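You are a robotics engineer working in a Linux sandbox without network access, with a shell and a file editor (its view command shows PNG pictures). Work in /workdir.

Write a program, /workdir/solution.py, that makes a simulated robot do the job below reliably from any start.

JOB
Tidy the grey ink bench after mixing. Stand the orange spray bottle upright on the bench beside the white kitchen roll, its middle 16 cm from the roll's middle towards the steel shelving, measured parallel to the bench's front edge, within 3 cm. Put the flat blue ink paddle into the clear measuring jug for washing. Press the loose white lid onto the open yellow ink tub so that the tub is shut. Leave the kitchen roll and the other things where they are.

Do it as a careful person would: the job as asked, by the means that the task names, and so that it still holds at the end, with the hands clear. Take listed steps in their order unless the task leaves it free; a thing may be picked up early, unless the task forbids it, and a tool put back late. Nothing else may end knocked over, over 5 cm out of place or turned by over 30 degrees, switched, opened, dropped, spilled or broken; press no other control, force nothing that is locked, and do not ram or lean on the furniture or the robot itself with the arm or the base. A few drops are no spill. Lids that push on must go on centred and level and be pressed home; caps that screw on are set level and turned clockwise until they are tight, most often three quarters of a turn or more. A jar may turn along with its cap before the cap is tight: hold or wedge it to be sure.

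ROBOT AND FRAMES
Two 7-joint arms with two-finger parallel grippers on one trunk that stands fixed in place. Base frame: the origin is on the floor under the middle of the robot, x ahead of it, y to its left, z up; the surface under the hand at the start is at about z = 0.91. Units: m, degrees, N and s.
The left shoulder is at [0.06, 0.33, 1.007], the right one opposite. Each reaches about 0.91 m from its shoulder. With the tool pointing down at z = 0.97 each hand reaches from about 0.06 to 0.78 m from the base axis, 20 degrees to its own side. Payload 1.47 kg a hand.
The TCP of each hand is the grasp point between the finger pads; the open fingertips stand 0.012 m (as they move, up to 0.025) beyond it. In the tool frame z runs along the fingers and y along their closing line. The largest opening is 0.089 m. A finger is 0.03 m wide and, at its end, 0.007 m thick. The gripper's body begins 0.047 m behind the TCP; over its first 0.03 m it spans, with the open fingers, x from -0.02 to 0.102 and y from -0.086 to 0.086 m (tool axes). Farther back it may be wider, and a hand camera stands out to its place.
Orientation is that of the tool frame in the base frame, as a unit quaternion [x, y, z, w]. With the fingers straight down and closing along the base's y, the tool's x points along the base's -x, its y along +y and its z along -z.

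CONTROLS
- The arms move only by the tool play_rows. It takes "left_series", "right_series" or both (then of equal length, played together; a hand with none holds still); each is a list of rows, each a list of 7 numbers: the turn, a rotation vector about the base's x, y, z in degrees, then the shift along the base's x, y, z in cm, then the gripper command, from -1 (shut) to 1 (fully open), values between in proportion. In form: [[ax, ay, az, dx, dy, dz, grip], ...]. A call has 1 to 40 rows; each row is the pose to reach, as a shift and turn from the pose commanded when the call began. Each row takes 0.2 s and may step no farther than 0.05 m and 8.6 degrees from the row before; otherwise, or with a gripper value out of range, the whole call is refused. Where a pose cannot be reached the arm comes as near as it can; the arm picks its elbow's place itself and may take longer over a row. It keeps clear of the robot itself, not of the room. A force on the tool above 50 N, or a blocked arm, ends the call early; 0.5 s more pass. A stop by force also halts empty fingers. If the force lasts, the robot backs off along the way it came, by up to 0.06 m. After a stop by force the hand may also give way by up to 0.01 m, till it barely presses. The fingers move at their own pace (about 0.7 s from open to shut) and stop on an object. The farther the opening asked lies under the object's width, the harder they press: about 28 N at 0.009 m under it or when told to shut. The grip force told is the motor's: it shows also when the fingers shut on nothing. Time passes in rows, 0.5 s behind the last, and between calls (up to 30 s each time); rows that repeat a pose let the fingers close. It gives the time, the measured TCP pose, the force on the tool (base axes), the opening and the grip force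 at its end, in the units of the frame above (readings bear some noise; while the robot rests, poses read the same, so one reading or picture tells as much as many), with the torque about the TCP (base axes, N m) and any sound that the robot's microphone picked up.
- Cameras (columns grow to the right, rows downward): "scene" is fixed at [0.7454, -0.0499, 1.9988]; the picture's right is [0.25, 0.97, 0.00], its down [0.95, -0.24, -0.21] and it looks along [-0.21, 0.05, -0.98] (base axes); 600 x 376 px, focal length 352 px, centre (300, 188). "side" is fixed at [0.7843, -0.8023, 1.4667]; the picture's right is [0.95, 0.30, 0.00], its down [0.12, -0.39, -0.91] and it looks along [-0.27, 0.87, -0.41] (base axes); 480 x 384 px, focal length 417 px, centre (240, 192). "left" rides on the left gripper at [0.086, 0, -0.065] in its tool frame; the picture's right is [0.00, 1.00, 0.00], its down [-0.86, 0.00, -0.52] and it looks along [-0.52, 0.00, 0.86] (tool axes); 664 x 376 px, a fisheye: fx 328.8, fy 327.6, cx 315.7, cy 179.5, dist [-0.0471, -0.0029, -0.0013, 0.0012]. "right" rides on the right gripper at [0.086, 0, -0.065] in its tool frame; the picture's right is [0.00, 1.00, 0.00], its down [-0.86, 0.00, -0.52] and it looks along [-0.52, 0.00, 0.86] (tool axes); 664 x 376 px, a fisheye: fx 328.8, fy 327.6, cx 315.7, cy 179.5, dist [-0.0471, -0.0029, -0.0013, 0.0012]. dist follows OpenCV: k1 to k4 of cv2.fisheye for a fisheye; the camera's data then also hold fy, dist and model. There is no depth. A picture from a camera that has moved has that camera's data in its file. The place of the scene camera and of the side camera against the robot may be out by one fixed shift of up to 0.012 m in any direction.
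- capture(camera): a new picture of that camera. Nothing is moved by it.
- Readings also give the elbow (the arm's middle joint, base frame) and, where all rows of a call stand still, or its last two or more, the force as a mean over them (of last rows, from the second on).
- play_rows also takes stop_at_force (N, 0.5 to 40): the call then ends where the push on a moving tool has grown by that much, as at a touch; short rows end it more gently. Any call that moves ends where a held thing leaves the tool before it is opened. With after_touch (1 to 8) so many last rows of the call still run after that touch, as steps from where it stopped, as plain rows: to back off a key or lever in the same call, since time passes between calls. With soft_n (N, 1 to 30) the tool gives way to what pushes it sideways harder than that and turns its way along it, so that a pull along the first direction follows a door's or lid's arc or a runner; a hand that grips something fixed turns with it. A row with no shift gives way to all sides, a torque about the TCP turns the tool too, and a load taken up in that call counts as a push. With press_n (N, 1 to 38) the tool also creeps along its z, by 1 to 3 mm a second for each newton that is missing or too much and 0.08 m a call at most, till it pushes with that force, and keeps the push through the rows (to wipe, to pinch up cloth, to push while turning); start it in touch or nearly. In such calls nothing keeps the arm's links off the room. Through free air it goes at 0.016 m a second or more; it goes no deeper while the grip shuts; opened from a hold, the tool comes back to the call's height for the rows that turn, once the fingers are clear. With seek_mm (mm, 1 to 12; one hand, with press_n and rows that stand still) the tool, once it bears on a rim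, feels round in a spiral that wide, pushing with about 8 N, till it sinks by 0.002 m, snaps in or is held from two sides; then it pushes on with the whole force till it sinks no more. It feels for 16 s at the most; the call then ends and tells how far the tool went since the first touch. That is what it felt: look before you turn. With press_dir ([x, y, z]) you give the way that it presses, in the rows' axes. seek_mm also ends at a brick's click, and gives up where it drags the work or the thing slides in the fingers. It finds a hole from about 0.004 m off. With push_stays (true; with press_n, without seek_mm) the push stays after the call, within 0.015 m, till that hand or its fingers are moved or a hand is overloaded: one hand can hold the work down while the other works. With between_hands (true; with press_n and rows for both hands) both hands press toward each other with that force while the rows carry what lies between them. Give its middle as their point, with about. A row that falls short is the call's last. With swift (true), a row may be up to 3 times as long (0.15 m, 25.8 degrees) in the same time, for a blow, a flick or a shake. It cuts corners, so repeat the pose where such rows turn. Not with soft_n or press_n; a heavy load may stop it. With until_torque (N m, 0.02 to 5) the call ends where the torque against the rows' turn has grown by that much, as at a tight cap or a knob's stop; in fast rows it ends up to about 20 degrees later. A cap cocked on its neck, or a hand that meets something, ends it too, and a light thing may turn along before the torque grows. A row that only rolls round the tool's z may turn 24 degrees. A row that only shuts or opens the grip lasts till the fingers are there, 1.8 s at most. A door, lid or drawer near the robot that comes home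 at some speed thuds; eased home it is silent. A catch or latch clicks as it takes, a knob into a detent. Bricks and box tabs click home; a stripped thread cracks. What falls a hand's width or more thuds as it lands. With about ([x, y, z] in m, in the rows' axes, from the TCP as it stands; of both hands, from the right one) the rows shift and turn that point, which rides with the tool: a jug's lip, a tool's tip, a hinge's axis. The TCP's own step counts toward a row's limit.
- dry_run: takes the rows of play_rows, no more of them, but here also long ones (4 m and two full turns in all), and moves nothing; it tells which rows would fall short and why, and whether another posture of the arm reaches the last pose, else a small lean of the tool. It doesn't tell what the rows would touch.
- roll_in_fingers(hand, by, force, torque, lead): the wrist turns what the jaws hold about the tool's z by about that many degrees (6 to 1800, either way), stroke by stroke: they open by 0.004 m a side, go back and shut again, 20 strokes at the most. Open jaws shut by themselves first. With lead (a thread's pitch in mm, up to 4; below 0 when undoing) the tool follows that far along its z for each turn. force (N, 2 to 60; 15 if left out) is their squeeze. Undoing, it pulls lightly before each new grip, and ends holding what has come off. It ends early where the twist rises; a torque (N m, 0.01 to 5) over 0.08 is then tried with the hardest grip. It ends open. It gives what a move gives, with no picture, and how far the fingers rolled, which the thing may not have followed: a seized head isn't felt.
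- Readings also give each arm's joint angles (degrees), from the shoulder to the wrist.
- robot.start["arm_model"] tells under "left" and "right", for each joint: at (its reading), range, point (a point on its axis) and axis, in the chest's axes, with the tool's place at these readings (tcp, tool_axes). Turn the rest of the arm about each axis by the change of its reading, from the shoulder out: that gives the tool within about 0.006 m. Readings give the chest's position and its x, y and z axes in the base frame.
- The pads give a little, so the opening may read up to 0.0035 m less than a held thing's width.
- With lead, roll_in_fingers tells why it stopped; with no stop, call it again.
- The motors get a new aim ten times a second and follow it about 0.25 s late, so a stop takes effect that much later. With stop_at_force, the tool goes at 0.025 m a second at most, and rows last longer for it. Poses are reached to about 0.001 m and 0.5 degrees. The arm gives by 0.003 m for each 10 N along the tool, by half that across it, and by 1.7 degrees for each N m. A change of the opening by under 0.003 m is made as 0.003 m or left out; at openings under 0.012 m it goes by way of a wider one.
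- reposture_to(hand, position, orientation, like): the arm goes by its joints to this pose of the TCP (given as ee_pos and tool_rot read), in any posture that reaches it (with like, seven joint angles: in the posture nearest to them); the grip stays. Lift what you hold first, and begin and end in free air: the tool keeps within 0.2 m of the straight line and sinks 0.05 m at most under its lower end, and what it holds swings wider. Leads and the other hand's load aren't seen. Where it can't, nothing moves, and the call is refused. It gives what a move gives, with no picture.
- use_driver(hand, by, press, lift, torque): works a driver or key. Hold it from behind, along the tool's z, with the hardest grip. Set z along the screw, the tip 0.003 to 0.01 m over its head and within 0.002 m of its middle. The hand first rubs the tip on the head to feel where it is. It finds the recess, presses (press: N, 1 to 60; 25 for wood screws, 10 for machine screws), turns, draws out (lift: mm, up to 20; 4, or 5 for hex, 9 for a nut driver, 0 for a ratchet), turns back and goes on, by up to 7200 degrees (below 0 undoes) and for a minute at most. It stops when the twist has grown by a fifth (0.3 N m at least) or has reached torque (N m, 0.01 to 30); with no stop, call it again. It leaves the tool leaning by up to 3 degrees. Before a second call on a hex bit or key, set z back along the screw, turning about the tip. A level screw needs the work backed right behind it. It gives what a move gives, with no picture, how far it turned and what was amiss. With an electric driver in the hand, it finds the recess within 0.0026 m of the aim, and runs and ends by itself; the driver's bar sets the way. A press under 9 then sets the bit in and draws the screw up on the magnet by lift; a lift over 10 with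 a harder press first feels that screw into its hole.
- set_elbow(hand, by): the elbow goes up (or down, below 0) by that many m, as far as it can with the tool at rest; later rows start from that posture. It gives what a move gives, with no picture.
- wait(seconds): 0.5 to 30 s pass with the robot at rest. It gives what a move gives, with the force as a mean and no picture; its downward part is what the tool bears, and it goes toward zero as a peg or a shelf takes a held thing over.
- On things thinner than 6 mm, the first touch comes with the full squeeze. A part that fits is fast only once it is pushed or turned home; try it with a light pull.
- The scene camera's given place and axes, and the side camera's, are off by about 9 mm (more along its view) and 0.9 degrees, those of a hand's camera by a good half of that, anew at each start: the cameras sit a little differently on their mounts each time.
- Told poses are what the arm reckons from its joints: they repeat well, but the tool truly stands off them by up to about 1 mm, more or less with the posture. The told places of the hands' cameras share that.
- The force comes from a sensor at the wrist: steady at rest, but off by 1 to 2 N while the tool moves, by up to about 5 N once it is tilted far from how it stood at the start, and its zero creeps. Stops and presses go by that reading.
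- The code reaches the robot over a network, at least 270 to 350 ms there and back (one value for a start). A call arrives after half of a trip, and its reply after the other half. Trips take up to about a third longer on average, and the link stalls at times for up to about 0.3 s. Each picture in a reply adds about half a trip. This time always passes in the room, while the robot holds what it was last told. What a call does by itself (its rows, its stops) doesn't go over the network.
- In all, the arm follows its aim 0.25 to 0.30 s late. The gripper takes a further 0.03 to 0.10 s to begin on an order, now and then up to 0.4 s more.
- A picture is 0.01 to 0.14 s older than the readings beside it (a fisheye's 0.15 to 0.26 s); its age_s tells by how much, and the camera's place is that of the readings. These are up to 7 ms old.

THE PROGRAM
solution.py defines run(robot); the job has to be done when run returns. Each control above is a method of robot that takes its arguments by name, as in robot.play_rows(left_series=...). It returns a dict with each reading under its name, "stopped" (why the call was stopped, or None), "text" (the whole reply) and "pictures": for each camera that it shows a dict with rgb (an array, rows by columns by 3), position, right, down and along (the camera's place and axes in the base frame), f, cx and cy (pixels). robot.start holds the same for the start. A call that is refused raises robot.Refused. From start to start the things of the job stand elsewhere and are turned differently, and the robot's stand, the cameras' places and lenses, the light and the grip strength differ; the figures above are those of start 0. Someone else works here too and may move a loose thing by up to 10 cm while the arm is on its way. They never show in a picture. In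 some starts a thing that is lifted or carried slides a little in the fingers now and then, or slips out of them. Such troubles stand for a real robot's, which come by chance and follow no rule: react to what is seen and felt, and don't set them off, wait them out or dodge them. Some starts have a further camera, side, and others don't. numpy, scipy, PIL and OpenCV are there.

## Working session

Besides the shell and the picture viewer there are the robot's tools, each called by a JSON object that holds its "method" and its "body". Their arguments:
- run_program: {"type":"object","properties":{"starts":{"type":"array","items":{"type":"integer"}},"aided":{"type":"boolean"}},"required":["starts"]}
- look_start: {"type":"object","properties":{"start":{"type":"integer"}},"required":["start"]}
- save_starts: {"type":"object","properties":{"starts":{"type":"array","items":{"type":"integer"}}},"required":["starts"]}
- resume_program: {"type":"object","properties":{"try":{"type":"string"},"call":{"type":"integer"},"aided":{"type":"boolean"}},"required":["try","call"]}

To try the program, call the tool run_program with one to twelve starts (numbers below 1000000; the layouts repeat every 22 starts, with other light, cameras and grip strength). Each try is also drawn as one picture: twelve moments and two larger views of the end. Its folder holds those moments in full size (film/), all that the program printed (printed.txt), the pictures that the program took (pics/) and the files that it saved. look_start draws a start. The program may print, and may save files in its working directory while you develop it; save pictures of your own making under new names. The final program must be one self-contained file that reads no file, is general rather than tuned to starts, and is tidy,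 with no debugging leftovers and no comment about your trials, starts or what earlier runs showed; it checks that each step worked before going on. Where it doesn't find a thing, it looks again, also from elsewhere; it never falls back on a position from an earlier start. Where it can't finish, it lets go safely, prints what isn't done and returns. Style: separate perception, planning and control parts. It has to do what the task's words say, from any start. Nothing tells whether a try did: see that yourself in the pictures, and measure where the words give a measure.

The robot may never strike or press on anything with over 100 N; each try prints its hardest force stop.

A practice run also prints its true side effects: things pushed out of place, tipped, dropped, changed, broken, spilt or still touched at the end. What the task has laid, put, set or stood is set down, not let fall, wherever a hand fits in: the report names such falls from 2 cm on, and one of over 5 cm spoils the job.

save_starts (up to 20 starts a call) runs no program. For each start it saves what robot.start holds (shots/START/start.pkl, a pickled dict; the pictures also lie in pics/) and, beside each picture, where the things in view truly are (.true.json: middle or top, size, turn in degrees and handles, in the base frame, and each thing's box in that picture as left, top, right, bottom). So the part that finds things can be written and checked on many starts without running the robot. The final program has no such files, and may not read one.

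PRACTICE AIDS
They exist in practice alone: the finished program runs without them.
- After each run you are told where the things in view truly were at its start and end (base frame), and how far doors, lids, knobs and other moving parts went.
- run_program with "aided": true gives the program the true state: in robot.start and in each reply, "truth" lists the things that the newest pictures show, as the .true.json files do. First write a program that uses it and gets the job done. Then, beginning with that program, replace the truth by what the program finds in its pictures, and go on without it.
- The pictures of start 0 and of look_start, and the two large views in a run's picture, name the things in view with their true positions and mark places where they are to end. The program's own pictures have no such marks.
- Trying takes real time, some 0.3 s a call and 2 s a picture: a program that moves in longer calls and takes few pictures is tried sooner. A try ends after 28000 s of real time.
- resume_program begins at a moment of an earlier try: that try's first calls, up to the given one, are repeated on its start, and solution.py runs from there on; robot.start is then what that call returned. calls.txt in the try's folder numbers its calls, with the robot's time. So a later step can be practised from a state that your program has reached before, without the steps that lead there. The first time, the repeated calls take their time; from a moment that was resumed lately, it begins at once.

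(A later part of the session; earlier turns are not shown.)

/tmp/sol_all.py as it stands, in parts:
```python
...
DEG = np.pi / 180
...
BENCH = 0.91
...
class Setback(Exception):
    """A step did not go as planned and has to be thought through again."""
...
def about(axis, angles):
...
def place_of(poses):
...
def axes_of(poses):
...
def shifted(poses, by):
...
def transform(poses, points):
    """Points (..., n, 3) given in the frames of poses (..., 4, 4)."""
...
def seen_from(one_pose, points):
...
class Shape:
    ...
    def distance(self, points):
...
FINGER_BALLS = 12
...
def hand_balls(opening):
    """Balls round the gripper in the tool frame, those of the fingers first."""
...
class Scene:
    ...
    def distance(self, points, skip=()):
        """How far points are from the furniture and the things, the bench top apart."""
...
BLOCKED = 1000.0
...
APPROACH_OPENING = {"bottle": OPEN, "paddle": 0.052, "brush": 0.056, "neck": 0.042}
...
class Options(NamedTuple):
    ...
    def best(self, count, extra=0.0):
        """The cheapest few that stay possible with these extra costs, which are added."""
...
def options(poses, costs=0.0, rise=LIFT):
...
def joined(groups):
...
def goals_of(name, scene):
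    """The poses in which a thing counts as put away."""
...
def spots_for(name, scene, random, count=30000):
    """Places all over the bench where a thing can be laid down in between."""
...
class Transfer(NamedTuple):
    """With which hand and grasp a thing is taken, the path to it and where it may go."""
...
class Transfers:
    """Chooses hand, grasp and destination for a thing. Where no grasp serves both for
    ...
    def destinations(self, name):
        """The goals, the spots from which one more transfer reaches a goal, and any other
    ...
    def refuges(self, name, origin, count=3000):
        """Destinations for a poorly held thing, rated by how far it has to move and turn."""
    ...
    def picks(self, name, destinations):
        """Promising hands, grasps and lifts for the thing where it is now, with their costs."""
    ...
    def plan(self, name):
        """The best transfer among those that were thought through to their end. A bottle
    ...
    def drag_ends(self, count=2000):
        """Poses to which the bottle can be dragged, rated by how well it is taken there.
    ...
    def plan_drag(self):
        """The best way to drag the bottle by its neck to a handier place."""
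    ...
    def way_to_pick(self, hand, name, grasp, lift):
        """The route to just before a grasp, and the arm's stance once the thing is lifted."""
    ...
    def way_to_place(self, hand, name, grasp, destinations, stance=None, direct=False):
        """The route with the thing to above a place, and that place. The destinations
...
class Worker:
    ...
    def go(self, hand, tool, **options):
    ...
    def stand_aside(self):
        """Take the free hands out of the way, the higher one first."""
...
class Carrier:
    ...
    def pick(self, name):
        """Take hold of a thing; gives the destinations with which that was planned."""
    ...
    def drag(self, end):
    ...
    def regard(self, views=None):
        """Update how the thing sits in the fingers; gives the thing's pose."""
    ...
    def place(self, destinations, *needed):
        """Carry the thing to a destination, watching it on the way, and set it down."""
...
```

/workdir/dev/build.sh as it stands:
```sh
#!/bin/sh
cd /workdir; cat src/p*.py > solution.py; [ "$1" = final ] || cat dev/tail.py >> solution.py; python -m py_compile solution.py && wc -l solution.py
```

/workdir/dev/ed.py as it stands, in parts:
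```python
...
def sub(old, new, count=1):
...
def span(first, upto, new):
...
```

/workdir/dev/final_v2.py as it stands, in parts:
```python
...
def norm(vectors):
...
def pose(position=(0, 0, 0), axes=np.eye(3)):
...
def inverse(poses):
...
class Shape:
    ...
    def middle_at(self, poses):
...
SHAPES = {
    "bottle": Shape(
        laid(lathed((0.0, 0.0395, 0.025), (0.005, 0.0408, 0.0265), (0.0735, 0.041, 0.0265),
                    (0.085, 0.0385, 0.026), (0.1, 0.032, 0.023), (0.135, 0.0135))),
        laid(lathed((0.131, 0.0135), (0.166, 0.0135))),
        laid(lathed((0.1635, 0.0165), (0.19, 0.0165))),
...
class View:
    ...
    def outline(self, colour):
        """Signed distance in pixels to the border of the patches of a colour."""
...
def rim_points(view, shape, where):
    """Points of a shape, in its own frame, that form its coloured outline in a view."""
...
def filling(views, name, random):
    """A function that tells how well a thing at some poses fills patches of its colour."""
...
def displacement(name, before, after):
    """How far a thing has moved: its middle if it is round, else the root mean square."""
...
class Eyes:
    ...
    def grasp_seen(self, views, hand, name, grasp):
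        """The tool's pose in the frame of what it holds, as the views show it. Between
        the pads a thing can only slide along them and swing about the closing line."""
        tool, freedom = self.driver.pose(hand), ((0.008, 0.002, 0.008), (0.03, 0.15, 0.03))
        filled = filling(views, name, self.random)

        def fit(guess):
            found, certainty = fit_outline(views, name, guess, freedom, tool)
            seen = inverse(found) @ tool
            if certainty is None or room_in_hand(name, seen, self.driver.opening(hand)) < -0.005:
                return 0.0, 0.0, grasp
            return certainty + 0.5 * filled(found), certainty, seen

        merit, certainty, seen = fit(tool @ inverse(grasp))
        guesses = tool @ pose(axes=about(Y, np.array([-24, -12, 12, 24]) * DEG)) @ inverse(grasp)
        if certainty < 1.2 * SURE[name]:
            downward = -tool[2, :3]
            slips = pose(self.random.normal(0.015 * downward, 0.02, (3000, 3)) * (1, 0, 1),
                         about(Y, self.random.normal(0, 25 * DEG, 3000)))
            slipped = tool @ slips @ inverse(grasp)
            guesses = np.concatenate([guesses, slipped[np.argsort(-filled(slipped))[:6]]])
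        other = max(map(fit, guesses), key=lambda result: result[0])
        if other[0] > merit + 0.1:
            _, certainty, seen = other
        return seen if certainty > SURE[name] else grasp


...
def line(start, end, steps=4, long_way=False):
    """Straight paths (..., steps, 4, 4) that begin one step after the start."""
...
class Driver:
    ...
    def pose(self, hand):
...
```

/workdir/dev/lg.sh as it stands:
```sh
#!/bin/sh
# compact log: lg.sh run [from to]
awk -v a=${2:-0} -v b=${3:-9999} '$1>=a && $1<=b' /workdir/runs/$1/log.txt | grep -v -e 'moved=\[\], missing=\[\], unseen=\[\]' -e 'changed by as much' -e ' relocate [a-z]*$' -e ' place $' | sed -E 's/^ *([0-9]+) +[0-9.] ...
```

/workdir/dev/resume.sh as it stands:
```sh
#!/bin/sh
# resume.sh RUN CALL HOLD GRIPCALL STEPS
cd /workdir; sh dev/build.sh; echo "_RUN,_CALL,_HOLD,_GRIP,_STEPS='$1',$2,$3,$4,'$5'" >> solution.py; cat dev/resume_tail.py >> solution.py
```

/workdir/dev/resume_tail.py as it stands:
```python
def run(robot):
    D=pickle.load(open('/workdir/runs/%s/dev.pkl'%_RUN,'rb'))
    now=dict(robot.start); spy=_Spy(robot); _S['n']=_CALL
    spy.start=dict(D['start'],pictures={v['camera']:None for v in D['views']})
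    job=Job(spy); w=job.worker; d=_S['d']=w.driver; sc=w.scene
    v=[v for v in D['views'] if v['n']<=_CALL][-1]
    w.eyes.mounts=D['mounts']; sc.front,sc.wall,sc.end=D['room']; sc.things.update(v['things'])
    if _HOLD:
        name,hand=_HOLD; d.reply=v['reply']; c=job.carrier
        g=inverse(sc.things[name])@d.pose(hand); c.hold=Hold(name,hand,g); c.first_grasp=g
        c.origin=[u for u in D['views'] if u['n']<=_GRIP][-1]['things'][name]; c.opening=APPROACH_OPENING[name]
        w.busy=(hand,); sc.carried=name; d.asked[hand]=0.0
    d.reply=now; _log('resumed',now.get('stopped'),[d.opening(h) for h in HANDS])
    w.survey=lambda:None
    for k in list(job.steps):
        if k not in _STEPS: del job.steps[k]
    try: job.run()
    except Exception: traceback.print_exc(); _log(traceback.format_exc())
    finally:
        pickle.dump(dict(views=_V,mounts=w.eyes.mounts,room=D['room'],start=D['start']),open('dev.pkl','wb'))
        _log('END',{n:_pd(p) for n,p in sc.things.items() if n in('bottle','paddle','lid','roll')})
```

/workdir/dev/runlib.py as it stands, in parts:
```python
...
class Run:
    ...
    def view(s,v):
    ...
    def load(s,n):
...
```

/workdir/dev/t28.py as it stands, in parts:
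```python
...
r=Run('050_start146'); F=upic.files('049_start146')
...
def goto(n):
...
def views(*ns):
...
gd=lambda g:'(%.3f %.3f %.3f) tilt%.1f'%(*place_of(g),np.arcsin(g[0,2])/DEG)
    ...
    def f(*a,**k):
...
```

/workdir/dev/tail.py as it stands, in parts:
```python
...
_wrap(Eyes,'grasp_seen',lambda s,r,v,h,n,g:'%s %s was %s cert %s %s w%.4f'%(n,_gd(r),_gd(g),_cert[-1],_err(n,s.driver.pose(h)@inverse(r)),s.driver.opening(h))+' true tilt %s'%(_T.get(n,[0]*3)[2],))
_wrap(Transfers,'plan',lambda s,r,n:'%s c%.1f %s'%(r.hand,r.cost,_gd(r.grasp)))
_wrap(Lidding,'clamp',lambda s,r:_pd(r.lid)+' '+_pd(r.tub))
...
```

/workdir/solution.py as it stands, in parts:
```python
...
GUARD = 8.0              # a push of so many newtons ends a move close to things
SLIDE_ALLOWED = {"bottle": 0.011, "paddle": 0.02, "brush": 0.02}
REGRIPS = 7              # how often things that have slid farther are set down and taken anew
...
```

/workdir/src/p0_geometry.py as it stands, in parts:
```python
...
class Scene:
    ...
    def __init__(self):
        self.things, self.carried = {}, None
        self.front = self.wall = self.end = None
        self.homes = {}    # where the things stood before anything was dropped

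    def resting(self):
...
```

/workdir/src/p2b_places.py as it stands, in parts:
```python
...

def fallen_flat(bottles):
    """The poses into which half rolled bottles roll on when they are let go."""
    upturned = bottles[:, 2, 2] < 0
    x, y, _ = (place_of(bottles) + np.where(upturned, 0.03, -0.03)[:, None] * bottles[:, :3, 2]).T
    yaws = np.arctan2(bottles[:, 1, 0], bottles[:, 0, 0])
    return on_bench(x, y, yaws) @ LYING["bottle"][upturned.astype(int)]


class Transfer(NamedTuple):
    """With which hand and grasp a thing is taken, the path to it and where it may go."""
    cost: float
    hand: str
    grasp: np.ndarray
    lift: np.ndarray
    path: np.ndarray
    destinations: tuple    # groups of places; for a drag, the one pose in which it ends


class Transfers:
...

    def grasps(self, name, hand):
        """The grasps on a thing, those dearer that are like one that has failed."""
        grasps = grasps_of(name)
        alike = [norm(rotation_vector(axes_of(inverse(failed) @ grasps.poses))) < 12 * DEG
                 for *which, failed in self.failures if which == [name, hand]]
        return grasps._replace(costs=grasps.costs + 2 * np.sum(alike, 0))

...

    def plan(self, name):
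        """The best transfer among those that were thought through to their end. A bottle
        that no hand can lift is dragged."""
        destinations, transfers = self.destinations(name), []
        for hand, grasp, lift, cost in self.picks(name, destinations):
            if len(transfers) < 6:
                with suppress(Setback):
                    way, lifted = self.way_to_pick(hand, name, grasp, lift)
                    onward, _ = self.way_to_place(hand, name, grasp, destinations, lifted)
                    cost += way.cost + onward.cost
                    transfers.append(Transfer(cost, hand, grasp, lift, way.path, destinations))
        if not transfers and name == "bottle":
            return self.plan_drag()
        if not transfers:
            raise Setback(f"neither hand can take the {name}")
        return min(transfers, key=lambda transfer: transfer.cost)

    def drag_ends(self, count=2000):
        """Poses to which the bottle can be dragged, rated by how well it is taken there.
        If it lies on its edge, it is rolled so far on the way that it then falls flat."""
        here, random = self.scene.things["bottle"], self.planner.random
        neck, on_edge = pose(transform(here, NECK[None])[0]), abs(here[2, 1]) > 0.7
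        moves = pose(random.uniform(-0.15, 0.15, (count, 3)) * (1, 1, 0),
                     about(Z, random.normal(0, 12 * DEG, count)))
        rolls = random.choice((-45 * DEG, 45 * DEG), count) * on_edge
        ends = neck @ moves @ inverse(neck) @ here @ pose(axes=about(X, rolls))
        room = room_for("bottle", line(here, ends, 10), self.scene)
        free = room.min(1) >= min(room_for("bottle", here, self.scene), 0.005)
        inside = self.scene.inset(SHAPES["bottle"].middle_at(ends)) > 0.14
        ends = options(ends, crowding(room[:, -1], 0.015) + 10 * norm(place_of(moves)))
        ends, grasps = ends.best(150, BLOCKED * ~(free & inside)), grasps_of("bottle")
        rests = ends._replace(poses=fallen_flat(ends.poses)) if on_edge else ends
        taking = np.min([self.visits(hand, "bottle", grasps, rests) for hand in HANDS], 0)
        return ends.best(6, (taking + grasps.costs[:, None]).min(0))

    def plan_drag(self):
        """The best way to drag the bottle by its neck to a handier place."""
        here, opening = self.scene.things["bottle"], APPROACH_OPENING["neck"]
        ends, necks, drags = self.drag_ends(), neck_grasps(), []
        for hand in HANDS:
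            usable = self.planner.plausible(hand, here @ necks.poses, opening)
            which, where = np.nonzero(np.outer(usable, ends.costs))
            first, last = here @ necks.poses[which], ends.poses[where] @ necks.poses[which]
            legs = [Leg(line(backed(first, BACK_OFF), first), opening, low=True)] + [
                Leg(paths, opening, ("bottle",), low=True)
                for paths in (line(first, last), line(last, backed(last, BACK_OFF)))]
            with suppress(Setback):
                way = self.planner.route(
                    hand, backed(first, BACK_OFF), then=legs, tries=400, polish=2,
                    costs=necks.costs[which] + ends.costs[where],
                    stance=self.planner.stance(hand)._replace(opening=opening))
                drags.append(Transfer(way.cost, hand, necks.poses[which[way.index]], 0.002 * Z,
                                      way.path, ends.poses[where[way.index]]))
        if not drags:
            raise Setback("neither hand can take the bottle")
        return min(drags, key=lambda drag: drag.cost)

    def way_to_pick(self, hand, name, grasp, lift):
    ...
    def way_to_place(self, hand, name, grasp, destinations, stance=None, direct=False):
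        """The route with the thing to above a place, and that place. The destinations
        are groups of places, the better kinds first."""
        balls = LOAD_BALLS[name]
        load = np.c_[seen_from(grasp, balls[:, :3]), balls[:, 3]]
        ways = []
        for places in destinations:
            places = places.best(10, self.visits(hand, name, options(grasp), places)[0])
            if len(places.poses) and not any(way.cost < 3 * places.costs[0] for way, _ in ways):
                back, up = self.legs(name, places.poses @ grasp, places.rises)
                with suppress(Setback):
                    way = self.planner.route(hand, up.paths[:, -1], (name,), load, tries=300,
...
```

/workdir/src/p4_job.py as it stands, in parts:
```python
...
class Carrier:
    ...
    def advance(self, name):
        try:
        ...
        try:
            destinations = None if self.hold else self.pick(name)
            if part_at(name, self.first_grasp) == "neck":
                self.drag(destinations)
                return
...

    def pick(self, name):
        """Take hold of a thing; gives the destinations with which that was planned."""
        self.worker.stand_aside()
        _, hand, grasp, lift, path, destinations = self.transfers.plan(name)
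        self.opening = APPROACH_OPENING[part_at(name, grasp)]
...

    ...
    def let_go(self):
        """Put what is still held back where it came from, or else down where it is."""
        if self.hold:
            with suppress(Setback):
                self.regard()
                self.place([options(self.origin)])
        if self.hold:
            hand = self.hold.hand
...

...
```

```bash
cd /workdir/dev; cat > e_d.py <<'EOF'
from ed import *
sub('''        the pads a thing can only slide along them and swing about the closing line."""
        tool, freedom = self.driver.pose(hand), ((0.008, 0.002, 0.008), (0.03, 0.15, 0.03))
        filled = filling(views, name, self.random)
''','''        the pads a thing can only slide along them and swing about the closing line. A
        pose counts for less if the hand's own camera would see little of its outline."""
        tool, freedom = self.driver.pose(hand), ((0.008, 0.002, 0.008), (0.03, 0.15, 0.03))
        filled = filling(views, name, self.random)
        own = next(view for view in views if view.camera == hand)
''')
sub('''            return certainty + 0.5 * filled(found), certainty, seen
''','''            trust = np.interp(len(rim_points(own, SHAPES[name], found)), (5, 35), (0.6, 1.0))
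            return trust * certainty + 0.5 * filled(found), certainty, seen
''')
EOF
python e_d.py; python t28.py | tail -31 | grep -v fit
cat > t31.py <<'EOF'
from runlib import *
import importlib.util
sp=importlib.util.spec_from_file_location('old','final_v2.py'); old=importlib.util.module_from_spec(sp); sp.loader.exec_module(old)
rows=pickle.load(open('regards.pkl','rb'))[int(sys.argv[1])::2]; r=None; E=[]
for f,n,name,hand,ns,cnt,*_ in rows:
    if r is None or not r.f.endswith(f): r=Run(f)
    v=r.load(ns[0]); V=r.views(*ns); r.d.reply=v['reply']; tool=r.d.pose(hand); g=inverse(v['things'][name])@tool
    tr=v['truth'].get(name); out=[]
    for cls in (old.Eyes,Eyes):
        e=cls(r.d,r.sc); g1=e.grasp_seen(V,hand,name,g); W=tool@inverse(g1)
        out.append((g1,norm(SHAPES[name].middle_at(W)-tr[0])*1e3))
    E.append([o[1] for o in out])
    d=displacement(name,inverse(out[0][0]),inverse(out[1][0]))
    if d>0.002: print(f,n,name,cnt,'diff %.1f'%(d*1e3),'old err %.1f new err %.1f'%(out[0][1],out[1][1]),'age',n-tr[3],flush=True)
print(len(E),np.percentile(E,[50,90,99],axis=0).round(1).T)
EOF
export OMP_NUM_THREADS=1 OPENBLAS_NUM_THREADS=1; (python t31.py 0 > o0.txt 2>&1 &) ; sleep 1; time python t31.py 1 > o1.txt 2>&1; sleep 8; cat o0.txt o1.txt
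```

```text
(0.086 0.001 0.001) tilt9.7
60 (0.085 0.001 0.001) tilt11.3 [[0.05, 1.0, -0.01, 0.72], [0.99, -0.05, -0.12, 0.13], [-0.12, -0.0, -0.99, 0.98]]
65 (0.085 0.001 -0.001) tilt12.1 [[0.06, 0.86, 0.51, 0.69], [1.0, -0.08, 0.02, -0.03], [0.06, 0.51, -0.86, 1.04]]
69 (0.085 0.001 -0.001) tilt12.4 [[0.06, 0.86, 0.51, 0.69], [1.0, -0.08, 0.01, -0.03], [0.05, 0.51, -0.86, 1.04]]
73 (0.086 0.001 -0.001) tilt12.6 [[0.06, 0.86, 0.51, 0.69], [1.0, -0.08, 0.01, -0.03], [0.05, 0.51, -0.86, 1.04]]
121 (0.086 0.001 -0.001) tilt12.8 [[0.06, 0.86, 0.51, 0.69], [1.0, -0.08, 0.0, -0.03], [0.04, 0.51, -0.86, 1.05]]
044_start98 239 paddle 39 diff 7.5 old err 5.0 new err 5.6 age 0
045_start127 285 paddle 24 diff 15.3 old err 15.6 new err 13.9 age 0
208 [[2.2 4.6 7.3]
 [2.2 4.6 7.3]]
208 [[ 2.2  4.8 13.2]
 [ 2.2  4.8 13.2]]
real	2m12.263s
user	2m8.359s
sys	0m1.913s
```

```bash
cd /workdir/dev; cat > e_e.py <<'EOF'
from ed import *
sub('''    """With which hand and grasp a thing is taken, the path to it and where it may go."""
    cost: float
    hand: str
''','''    """With which hand and grasp a thing is taken, the path to it and where it may go."""
    cost: float
    name: str
    hand: str
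''')
span('''    def plan(self, name):
        """The best transfer among''','    def drag_ends(','''    def plan(self, name):
        """The best next transfer towards putting a thing away. A bottle that no hand can
        lift is dragged, and the brush is laid aside if it keeps the hands off a thing."""
        transfers = self.carries(name, self.destinations(name))
        if not transfers and name == "bottle":
            transfers = self.drags()
        if not transfers and lies_at_brush(name, self.scene):
            self.scene.homes.setdefault("brush", self.scene.things["brush"])
            transfers = self.carries("brush", self.sidings(name))
        if not transfers:
            raise Setback(f"neither hand can take the {name}")
        return min(transfers, key=lambda transfer: transfer.cost)

    def carries(self, name, destinations):
        """A few transfers through the air that were thought through to their end."""
        transfers = []
        for hand, grasp, lift, cost in self.picks(name, destinations):
            if len(transfers) < 6:
                with suppress(Setback):
                    way, lifted = self.way_to_pick(hand, name, grasp, lift)
                    onward, _ = self.way_to_place(hand, name, grasp, destinations, lifted)
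                    transfers.append(Transfer(cost + way.cost + onward.cost, name, hand, grasp,
                                              lift, way.path, destinations))
        return transfers

''')
sub('''    def plan_drag(self):
        """The best way to drag the bottle by its neck to a handier place."""
''','''    def drags(self):
        """For each hand, the best way to drag the bottle by its neck to a handier place."""
''')
sub('''                drags.append(Transfer(way.cost, hand, necks.poses[which[way.index]], 0.002 * Z,
                                      way.path, ends.poses[where[way.index]]))
        if not drags:
            raise Setback("neither hand can take the bottle")
        return min(drags, key=lambda drag: drag.cost)
''','''                drags.append(Transfer(way.cost, "bottle", hand, necks.poses[which[way.index]],
                                      0.002 * Z, way.path, ends.poses[where[way.index]]))
        return drags
''')
sub('''    def grasps(self, name, hand):
''','''    def sidings(self, name):
        """Destinations for the brush that are well away from a thing and from its goals."""
        spots = spots_for("brush", self.scene, self.planner.random)
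        poses = joined([options(self.scene.things[name]), goals_of(name, self.scene)]).poses
        apart = norm(place_of(spots.poses)[:, None] - SHAPES[name].middle_at(poses)).min(1)
        return (spots.best(100, 50 * np.maximum(0.25 - apart, 0)),)

    def grasps(self, name, hand):
''')
sub('''def fallen_flat(bottles):''','''def raised_for(name, grasp, places):
    """The places, raised a little where the fingertips would meet the bench first."""
    fingers = hand_balls(APPROACH_OPENING[name])[:FINGER_BALLS]
    lows = transform(places.poses @ grasp, fingers[:, :3])[..., 2] - fingers[:, 3]
    lack = np.maximum(BENCH - lows.min(1), 0)
    return places._replace(poses=shifted(places.poses, np.outer(lack, Z)),
                           costs=places.costs + 300 * lack + BLOCKED * (lack > 0.016))


def lies_at_brush(name, scene):
    if name == "brush" or "brush" not in scene.things:
        return False
    corners = transform(scene.things[name], SHAPES[name].corners)
    return SHAPES["brush"].distance(seen_from(scene.things["brush"], corners)).min() < 0.04


def fallen_flat(bottles):''')
sub('''        for places in destinations:
            places = places.best(10,''','''        for places in destinations:
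            places = raised_for(name, grasp, places)
            places = places.best(10,''')
sub('''            destinations = None if self.hold else self.pick(name)
            if part_at''','''            destinations = None if self.hold else self.pick(name)
            name = self.hold.name
            if part_at''')
sub('''        """Take hold of a thing; gives the destinations with which that was planned."""
        self.worker.stand_aside()
        _, hand, grasp,''','''        """Take hold of a thing, or of what is in its way; gives the destinations with
        which that was planned."""
        self.worker.stand_aside()
        _, name, hand, grasp,''')
sub('''        """Put what is still held back where it came from, or else down where it is."""
        if self.hold:
            with suppress(Setback):
                self.regard()
                self.place([options(self.origin)])
''','''        """Put what is still held down at a free place nearby, or else where it is."""
        if self.hold:
            with suppress(Setback):
                self.regard()
                self.place(self.transfers.refuges(self.hold.name, self.origin))
''')
sub('''        self.homes = {}    # where the things stood before anything was dropped
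''','''        self.homes = {}    # where things stood before they were laid aside or anything fell
''')
EOF
python e_e.py; sed -i "s/_wrap(Transfers,'plan',lambda s,r,n:'%s c%.1f %s'%(r.hand,/_wrap(Transfers,'plan',lambda s,r,n:'%s c%.1f %s'%(r.name+' '+r.hand,/" tail.py; grep -n "Transfers,'plan'" tail.py
cat > t32.py <<'EOF'
from t28 import *
# wrong deep grasp: is there a refuge now?
r.load(60); tool=goto(65); sc=r.sc; sc.carried='bottle'; g0=inverse(W0)@goto(57); tool=goto(65)
g=pose((0.087,0.001,0.014),axes_of(g0)@about(Y,0*DEG))
for sw in (12,-12):
    g=pose((0.087,0.001,0.014),axes_of(g0)@about(Y,sw*DEG)); sc.things['bottle']=tool@inverse(g); T=Transfers(r.pl); print(gd(g))
    try:
        way,goal=T.way_to_place('left','bottle',g,T.refuges('bottle',W0),direct=True); print(way.cost,place_of(goal))
    except Setback as e: print(e)
r.load(23); r.d.reply=dict([u for u in r.V if u['n']<=20][-1]['reply']); r.sc.things.update(pickle.load(open('s146.pkl','rb'))); sc=r.sc
T=Transfers(r.pl); t=time.time(); d=T.plan('bottle'); print(d.name,d.hand,d.cost,d.lift,time.time()-t)
way,lifted=T.way_to_pick(d.hand,d.name,d.grasp,d.lift); way,goal=T.way_to_place(d.hand,d.name,d.grasp,d.destinations,lifted); print(way.cost,goal[:3].round(3))
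sc.things['brush']=goal; d=T.plan('bottle'); print(d.name,d.hand,d.cost,gd(d.grasp))
EOF
python t32.py | tail -n +6
```

```text
73:_wrap(Transfers,'plan',lambda s,r,n:'%s c%.1f %s'%(r.name+' '+r.hand,r.cost,_gd(r.grasp)))
(0.087 0.001 0.014) tilt-2.3
36.89479076804866 [0.7182 0.1289 0.9455]
(0.087 0.001 0.014) tilt21.7
41.56829755460823 [0.6932 0.1473 0.947 ]
brush right 8.779271228747684 [-0.014  0.     0.04 ] 12.892898559570312
5.091394306176209 [[-0.861 -0.509  0.     0.519]
 [ 0.509 -0.861  0.    -0.12 ]
 [ 0.     0.     1.     0.91 ]]
bottle left 6.213473715909679 (0.085 0.000 0.003) tilt-35.0
```

```bash
cd /workdir; awk 'length>100' src/p*.py; (cd dev; python unused.py); sh dev/resume.sh 050_start146 23 None 0 bottlebrush; sed -i 's/^    w.survey=lambda:None/    w.survey=lambda:None; del sc.things["bottle"]/' solution.py
```

```text
once: []
undefined: set()
2651 solution.py
```

{"method": "resume_program", "body": {"try": "049_start146", "call": 128, "aided": true}}

```text
start 146: the program ran to its end; ended at 686 s after 206 calls; force stops 0; side effects: none; picture: runs/051_start146/film.png
truly, at the start (base frame, m): small spray bottle middle [0.79, 0.165, 0.932], turned 159.0 degrees; ink bench worktop top [0.588, 0.05, 0.91], turned -90.0 degrees; blue ink paddle middle [0.386, 0.438, 0.916], turned 96.0 degrees; measuring jug middle [0.837, 0.051, 0.982], turned 105.0 degrees; yellow ink tub middle [0.336, -0.056, 0.964], turned -107.0 degrees; yellow ink tub lid middle [0.45, 0.194, 0.915], turned 90.0 degrees; scrubbing brush middle [0.609, 0.11, 0.952], turned 89.0 degrees
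truly, at the end (base frame, m): small spray bottle middle [0.579, 0.276, 1.022], turned 178.0 degrees; ink bench worktop top [0.588, 0.05, 0.91], turned -90.0 degrees; blue ink paddle middle [0.386, 0.438, 0.916], turned 96.0 degrees; measuring jug middle [0.837, 0.051, 0.982], turned 105.0 degrees; yellow ink tub middle [0.336, -0.056, 0.964], turned -107.0 degrees; mixing cup middle [0.4, -0.5, 0.955], turned 90.0 degrees; kitchen roll middle [0.574, 0.436, 1.025], turned 90.0 degrees; small spray bottle trigger middle [0.609, 0.275, 1.09], turned to -0.0 degrees (shut 0.0, open 20.0)
truly, parts that move: kitchen scale tare button slides from 0 (shut) to 2 (open) mm: -0 at the start, -0 to -0 on the way, -0 at the end; small spray bottle trigger turns from 0 (shut) to 20 (open) degrees: -0 at the start, -0 to -0 on the way, -0 at the end; top ink bench drawer slides from 0 (shut) to 475 (open) mm: 0 at the start, 0 to 0 on the way, 0 at the end; second ink bench drawer slides from 0 (shut) to 475 (open) mm: 0 at the start, 0 to 0 on the way, 0 at the end
Setback: the brush has slipped out of the fingers.
The bench is tidy.
```

```bash
cd /workdir; sh dev/build.sh final; sh dev/lg.sh 051_start146 0 330 | grep -v "^[0-9]*  *m " | cut -c1-170
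```

```text
2538 solution.py
23 resumed None [.0889,.0889]
27 find bottle err[-1.8,1.3,-0.8] 
34 pick bottle
34  plan brush right c8.3 (-.014 .000 .084) tilt20.0 cam-1 
45  grip right .0255 
49 seen brush (-.014 -.001 .085) tilt19.9 cam-1 was (-.014 .000 .085) tilt19.9 cam-1 cert 1.0 err[-0.2,0.4,-0.4] w.0255 tt 0 
54  seen brush (-.014 -.001 .088) tilt18.6 cam-1 was (-.014 -.001 .085) tilt19.9 cam-1 cert 0.99 err[0.4,-0.0,-0.6] w.0260 tt 24 
59  seen brush (-.011 -.001 .088) tilt17.5 cam-1 was (-.014 -.001 .088) tilt18.6 cam-1 cert 1.0 err[2.3,0.6,0.2] w.0260 tt 22 
65  seen brush (-.011 -.000 .088) tilt16.6 cam-1 was (-.011 -.001 .088) tilt17.5 cam-1 cert 0.99 err[1.6,0.7,-0.6] w.0260 tt 2 
66  lower (.495 -.144 .910) yaw-124 el0
69   touch True dz 2.2 F[-1.   0.3 -0.5] [19,14,10,93,-10,88,-26] 
83 pick bottle
83  plan bottle left c6.5 (.085 .000 .003) tilt-35.0 cam-1 
93  grip left .0792 
97 seen bottle (.084 .000 .000) tilt-31.5 cam-1 was (.085 .001 .002) tilt-34.6 cam-1 cert 1.0 err[-2.2,2.3,-3.7] w.0792 tt 95 
102  seen bottle (.084 .000 .002) tilt-31.8 cam-1 was (.084 .000 .000) tilt-31.5 cam-1 cert 0.99 err[-2.5,4.1,-1.3] w.0792 tt 59 
107  seen bottle (.083 -.000 .004) tilt-33.9 cam-1 was (.084 .000 .002) tilt-31.8 cam-1 cert 0.86 err[-1.9,0.8,3.9] w.0792 tt 19 
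113  seen bottle (.083 .000 .004) tilt-34.1 cam-1 was (.083 -.000 .004) tilt-33.9 cam-1 cert 0.82 err[-2.1,-1.4,3.9] w.0792 tt 3 
114  lower (.570 .275 .910) yaw-90 el90
117   touch True dz 4.0 F[-0.5  0.1 -3.6] [55,26,-35,95,-36,87,-60] 
120   seen bottle (.083 .000 .004) tilt-34.3 cam-1 was (.083 .000 .004) tilt-34.1 cam-1 cert 0.82 err[-1.8,-1.8,3.7] w.0792 tt 0 
126  review Review(moved=[bottle],missing=[],unseen=[]) {bot: 0.86} 
136 pick brush
136  plan brush right c4.4 (-.014 .000 .084) tilt20.0 cam-1 
146  grip right .0255 
150 seen brush (-.016 .001 .104) tilt20.8 cam-1 was (-.014 .000 .084) tilt20.3 cam-1 cert 0.97 err[0.2,-0.0,-0.5] w.0260 tt 0 
155  seen brush (-.014 .001 .104) tilt20.1 cam-1 was (-.016 .001 .104) tilt20.8 cam-1 cert 0.99 err[2.1,0.3,-1.1] w.0260 tt 21 
157     ! play_rows {'stopped': 'stopped in row 18 (right hand): the held thing left the tool
157  place SETBACK a move was cut short: stopped in row 18 (right hand): the held thing left the tool
165 find brush err[1.0,-0.2,-0.5] 
176 pick brush
176  plan brush left c4.0 (-.001 .000 .083) tilt-10.0 cam-1 
187  grip left .0255 
191 seen brush (.000 -.001 .082) tilt-10.5 cam-1 was (-.000 .000 .083) tilt-9.9 cam-1 cert 0.98 err[-1.3,-0.3,0.3] w.0255 tt 0 
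196  seen brush (.000 -.001 .083) tilt-10.7 cam-1 was (.000 -.001 .082) tilt-10.5 cam-1 cert 0.95 err[-1.4,-0.2,-0.2] w.0255 tt 2 
201  seen brush (-.001 -.001 .083) tilt-9.6 cam-1 was (.000 -.001 .083) tilt-10.7 cam-1 cert 0.98 err[-1.7,0.5,-0.9] w.0255 tt 2 
207  seen brush (-.002 -.001 .083) tilt-8.1 cam-1 was (-.001 -.001 .083) tilt-9.6 cam-1 cert 0.98 err[-0.9,1.4,-0.7] w.0255 tt 1 
208  lower (.609 .110 .910) yaw89 el0
211   touch True dz 1.5 F[-0.5  0.4  1. ] [12,21,9,86,5,70,-72] 
229 END {'paddle': '(.386 .437 .915) yaw95 el0','roll': '(.573 .435 .910) yaw0 el0','lid': '(.450 .193 .910) yaw0 el0','bottle': '(.570 .277 .910) yaw-92 el90'}
```

```bash
cd /workdir/dev; python - <<'EOF'
from ed import *
sub('"paddle": 0.02, "brush": 0.02}','"paddle": 0.02, "brush": 0.011}')
EOF
cd ..; sh dev/build.sh final; cp solution.py dev/final_v3.py; cd dev; cat > rolls.py <<'EOF'
from data import *
import collections
P=collections.defaultdict(set)
for f in glob.glob('/workdir/runs/0[34]*_start*/dev.pkl'):
    s=int(f.split('start')[1].split('/')[0])
    try: V=pickle.load(open(f,'rb'))['views']
    except Exception: continue
    for v in V[:16]:
        if 'roll' in v['truth']: P[s%22].add(tuple(v['truth']['roll'][0][:2].round(3).tolist())); break
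for k in sorted(P): print(k,P[k])
pickle.dump(dict(P),open('rolls.pkl','wb'))
EOF
python rolls.py
```

```text
2538 solution.py
0 {(0.652, 0.391)}
1 {(0.682, 0.454)}
2 {(0.598, 0.518)}
3 {(0.625, 0.526)}
4 {(0.528, 0.404)}
5 {(0.577, 0.488)}
6 {(0.593, 0.467)}
7 {(0.597, 0.367)}
8 {(0.6, 0.44)}
9 {(0.676, 0.411)}
10 {(0.63, 0.295)}
11 {(0.66, 0.485)}
12 {(0.624, 0.499)}
13 {(0.656, 0.537)}
14 {(0.574, 0.436)}
15 {(0.64, 0.541)}
16 {(0.695, 0.536)}
17 {(0.604, 0.541)}
18 {(0.706, 0.403)}
19 {(0.646, 0.413)}
20 {(0.659, 0.527)}
21 {(0.57, 0.553)}
```

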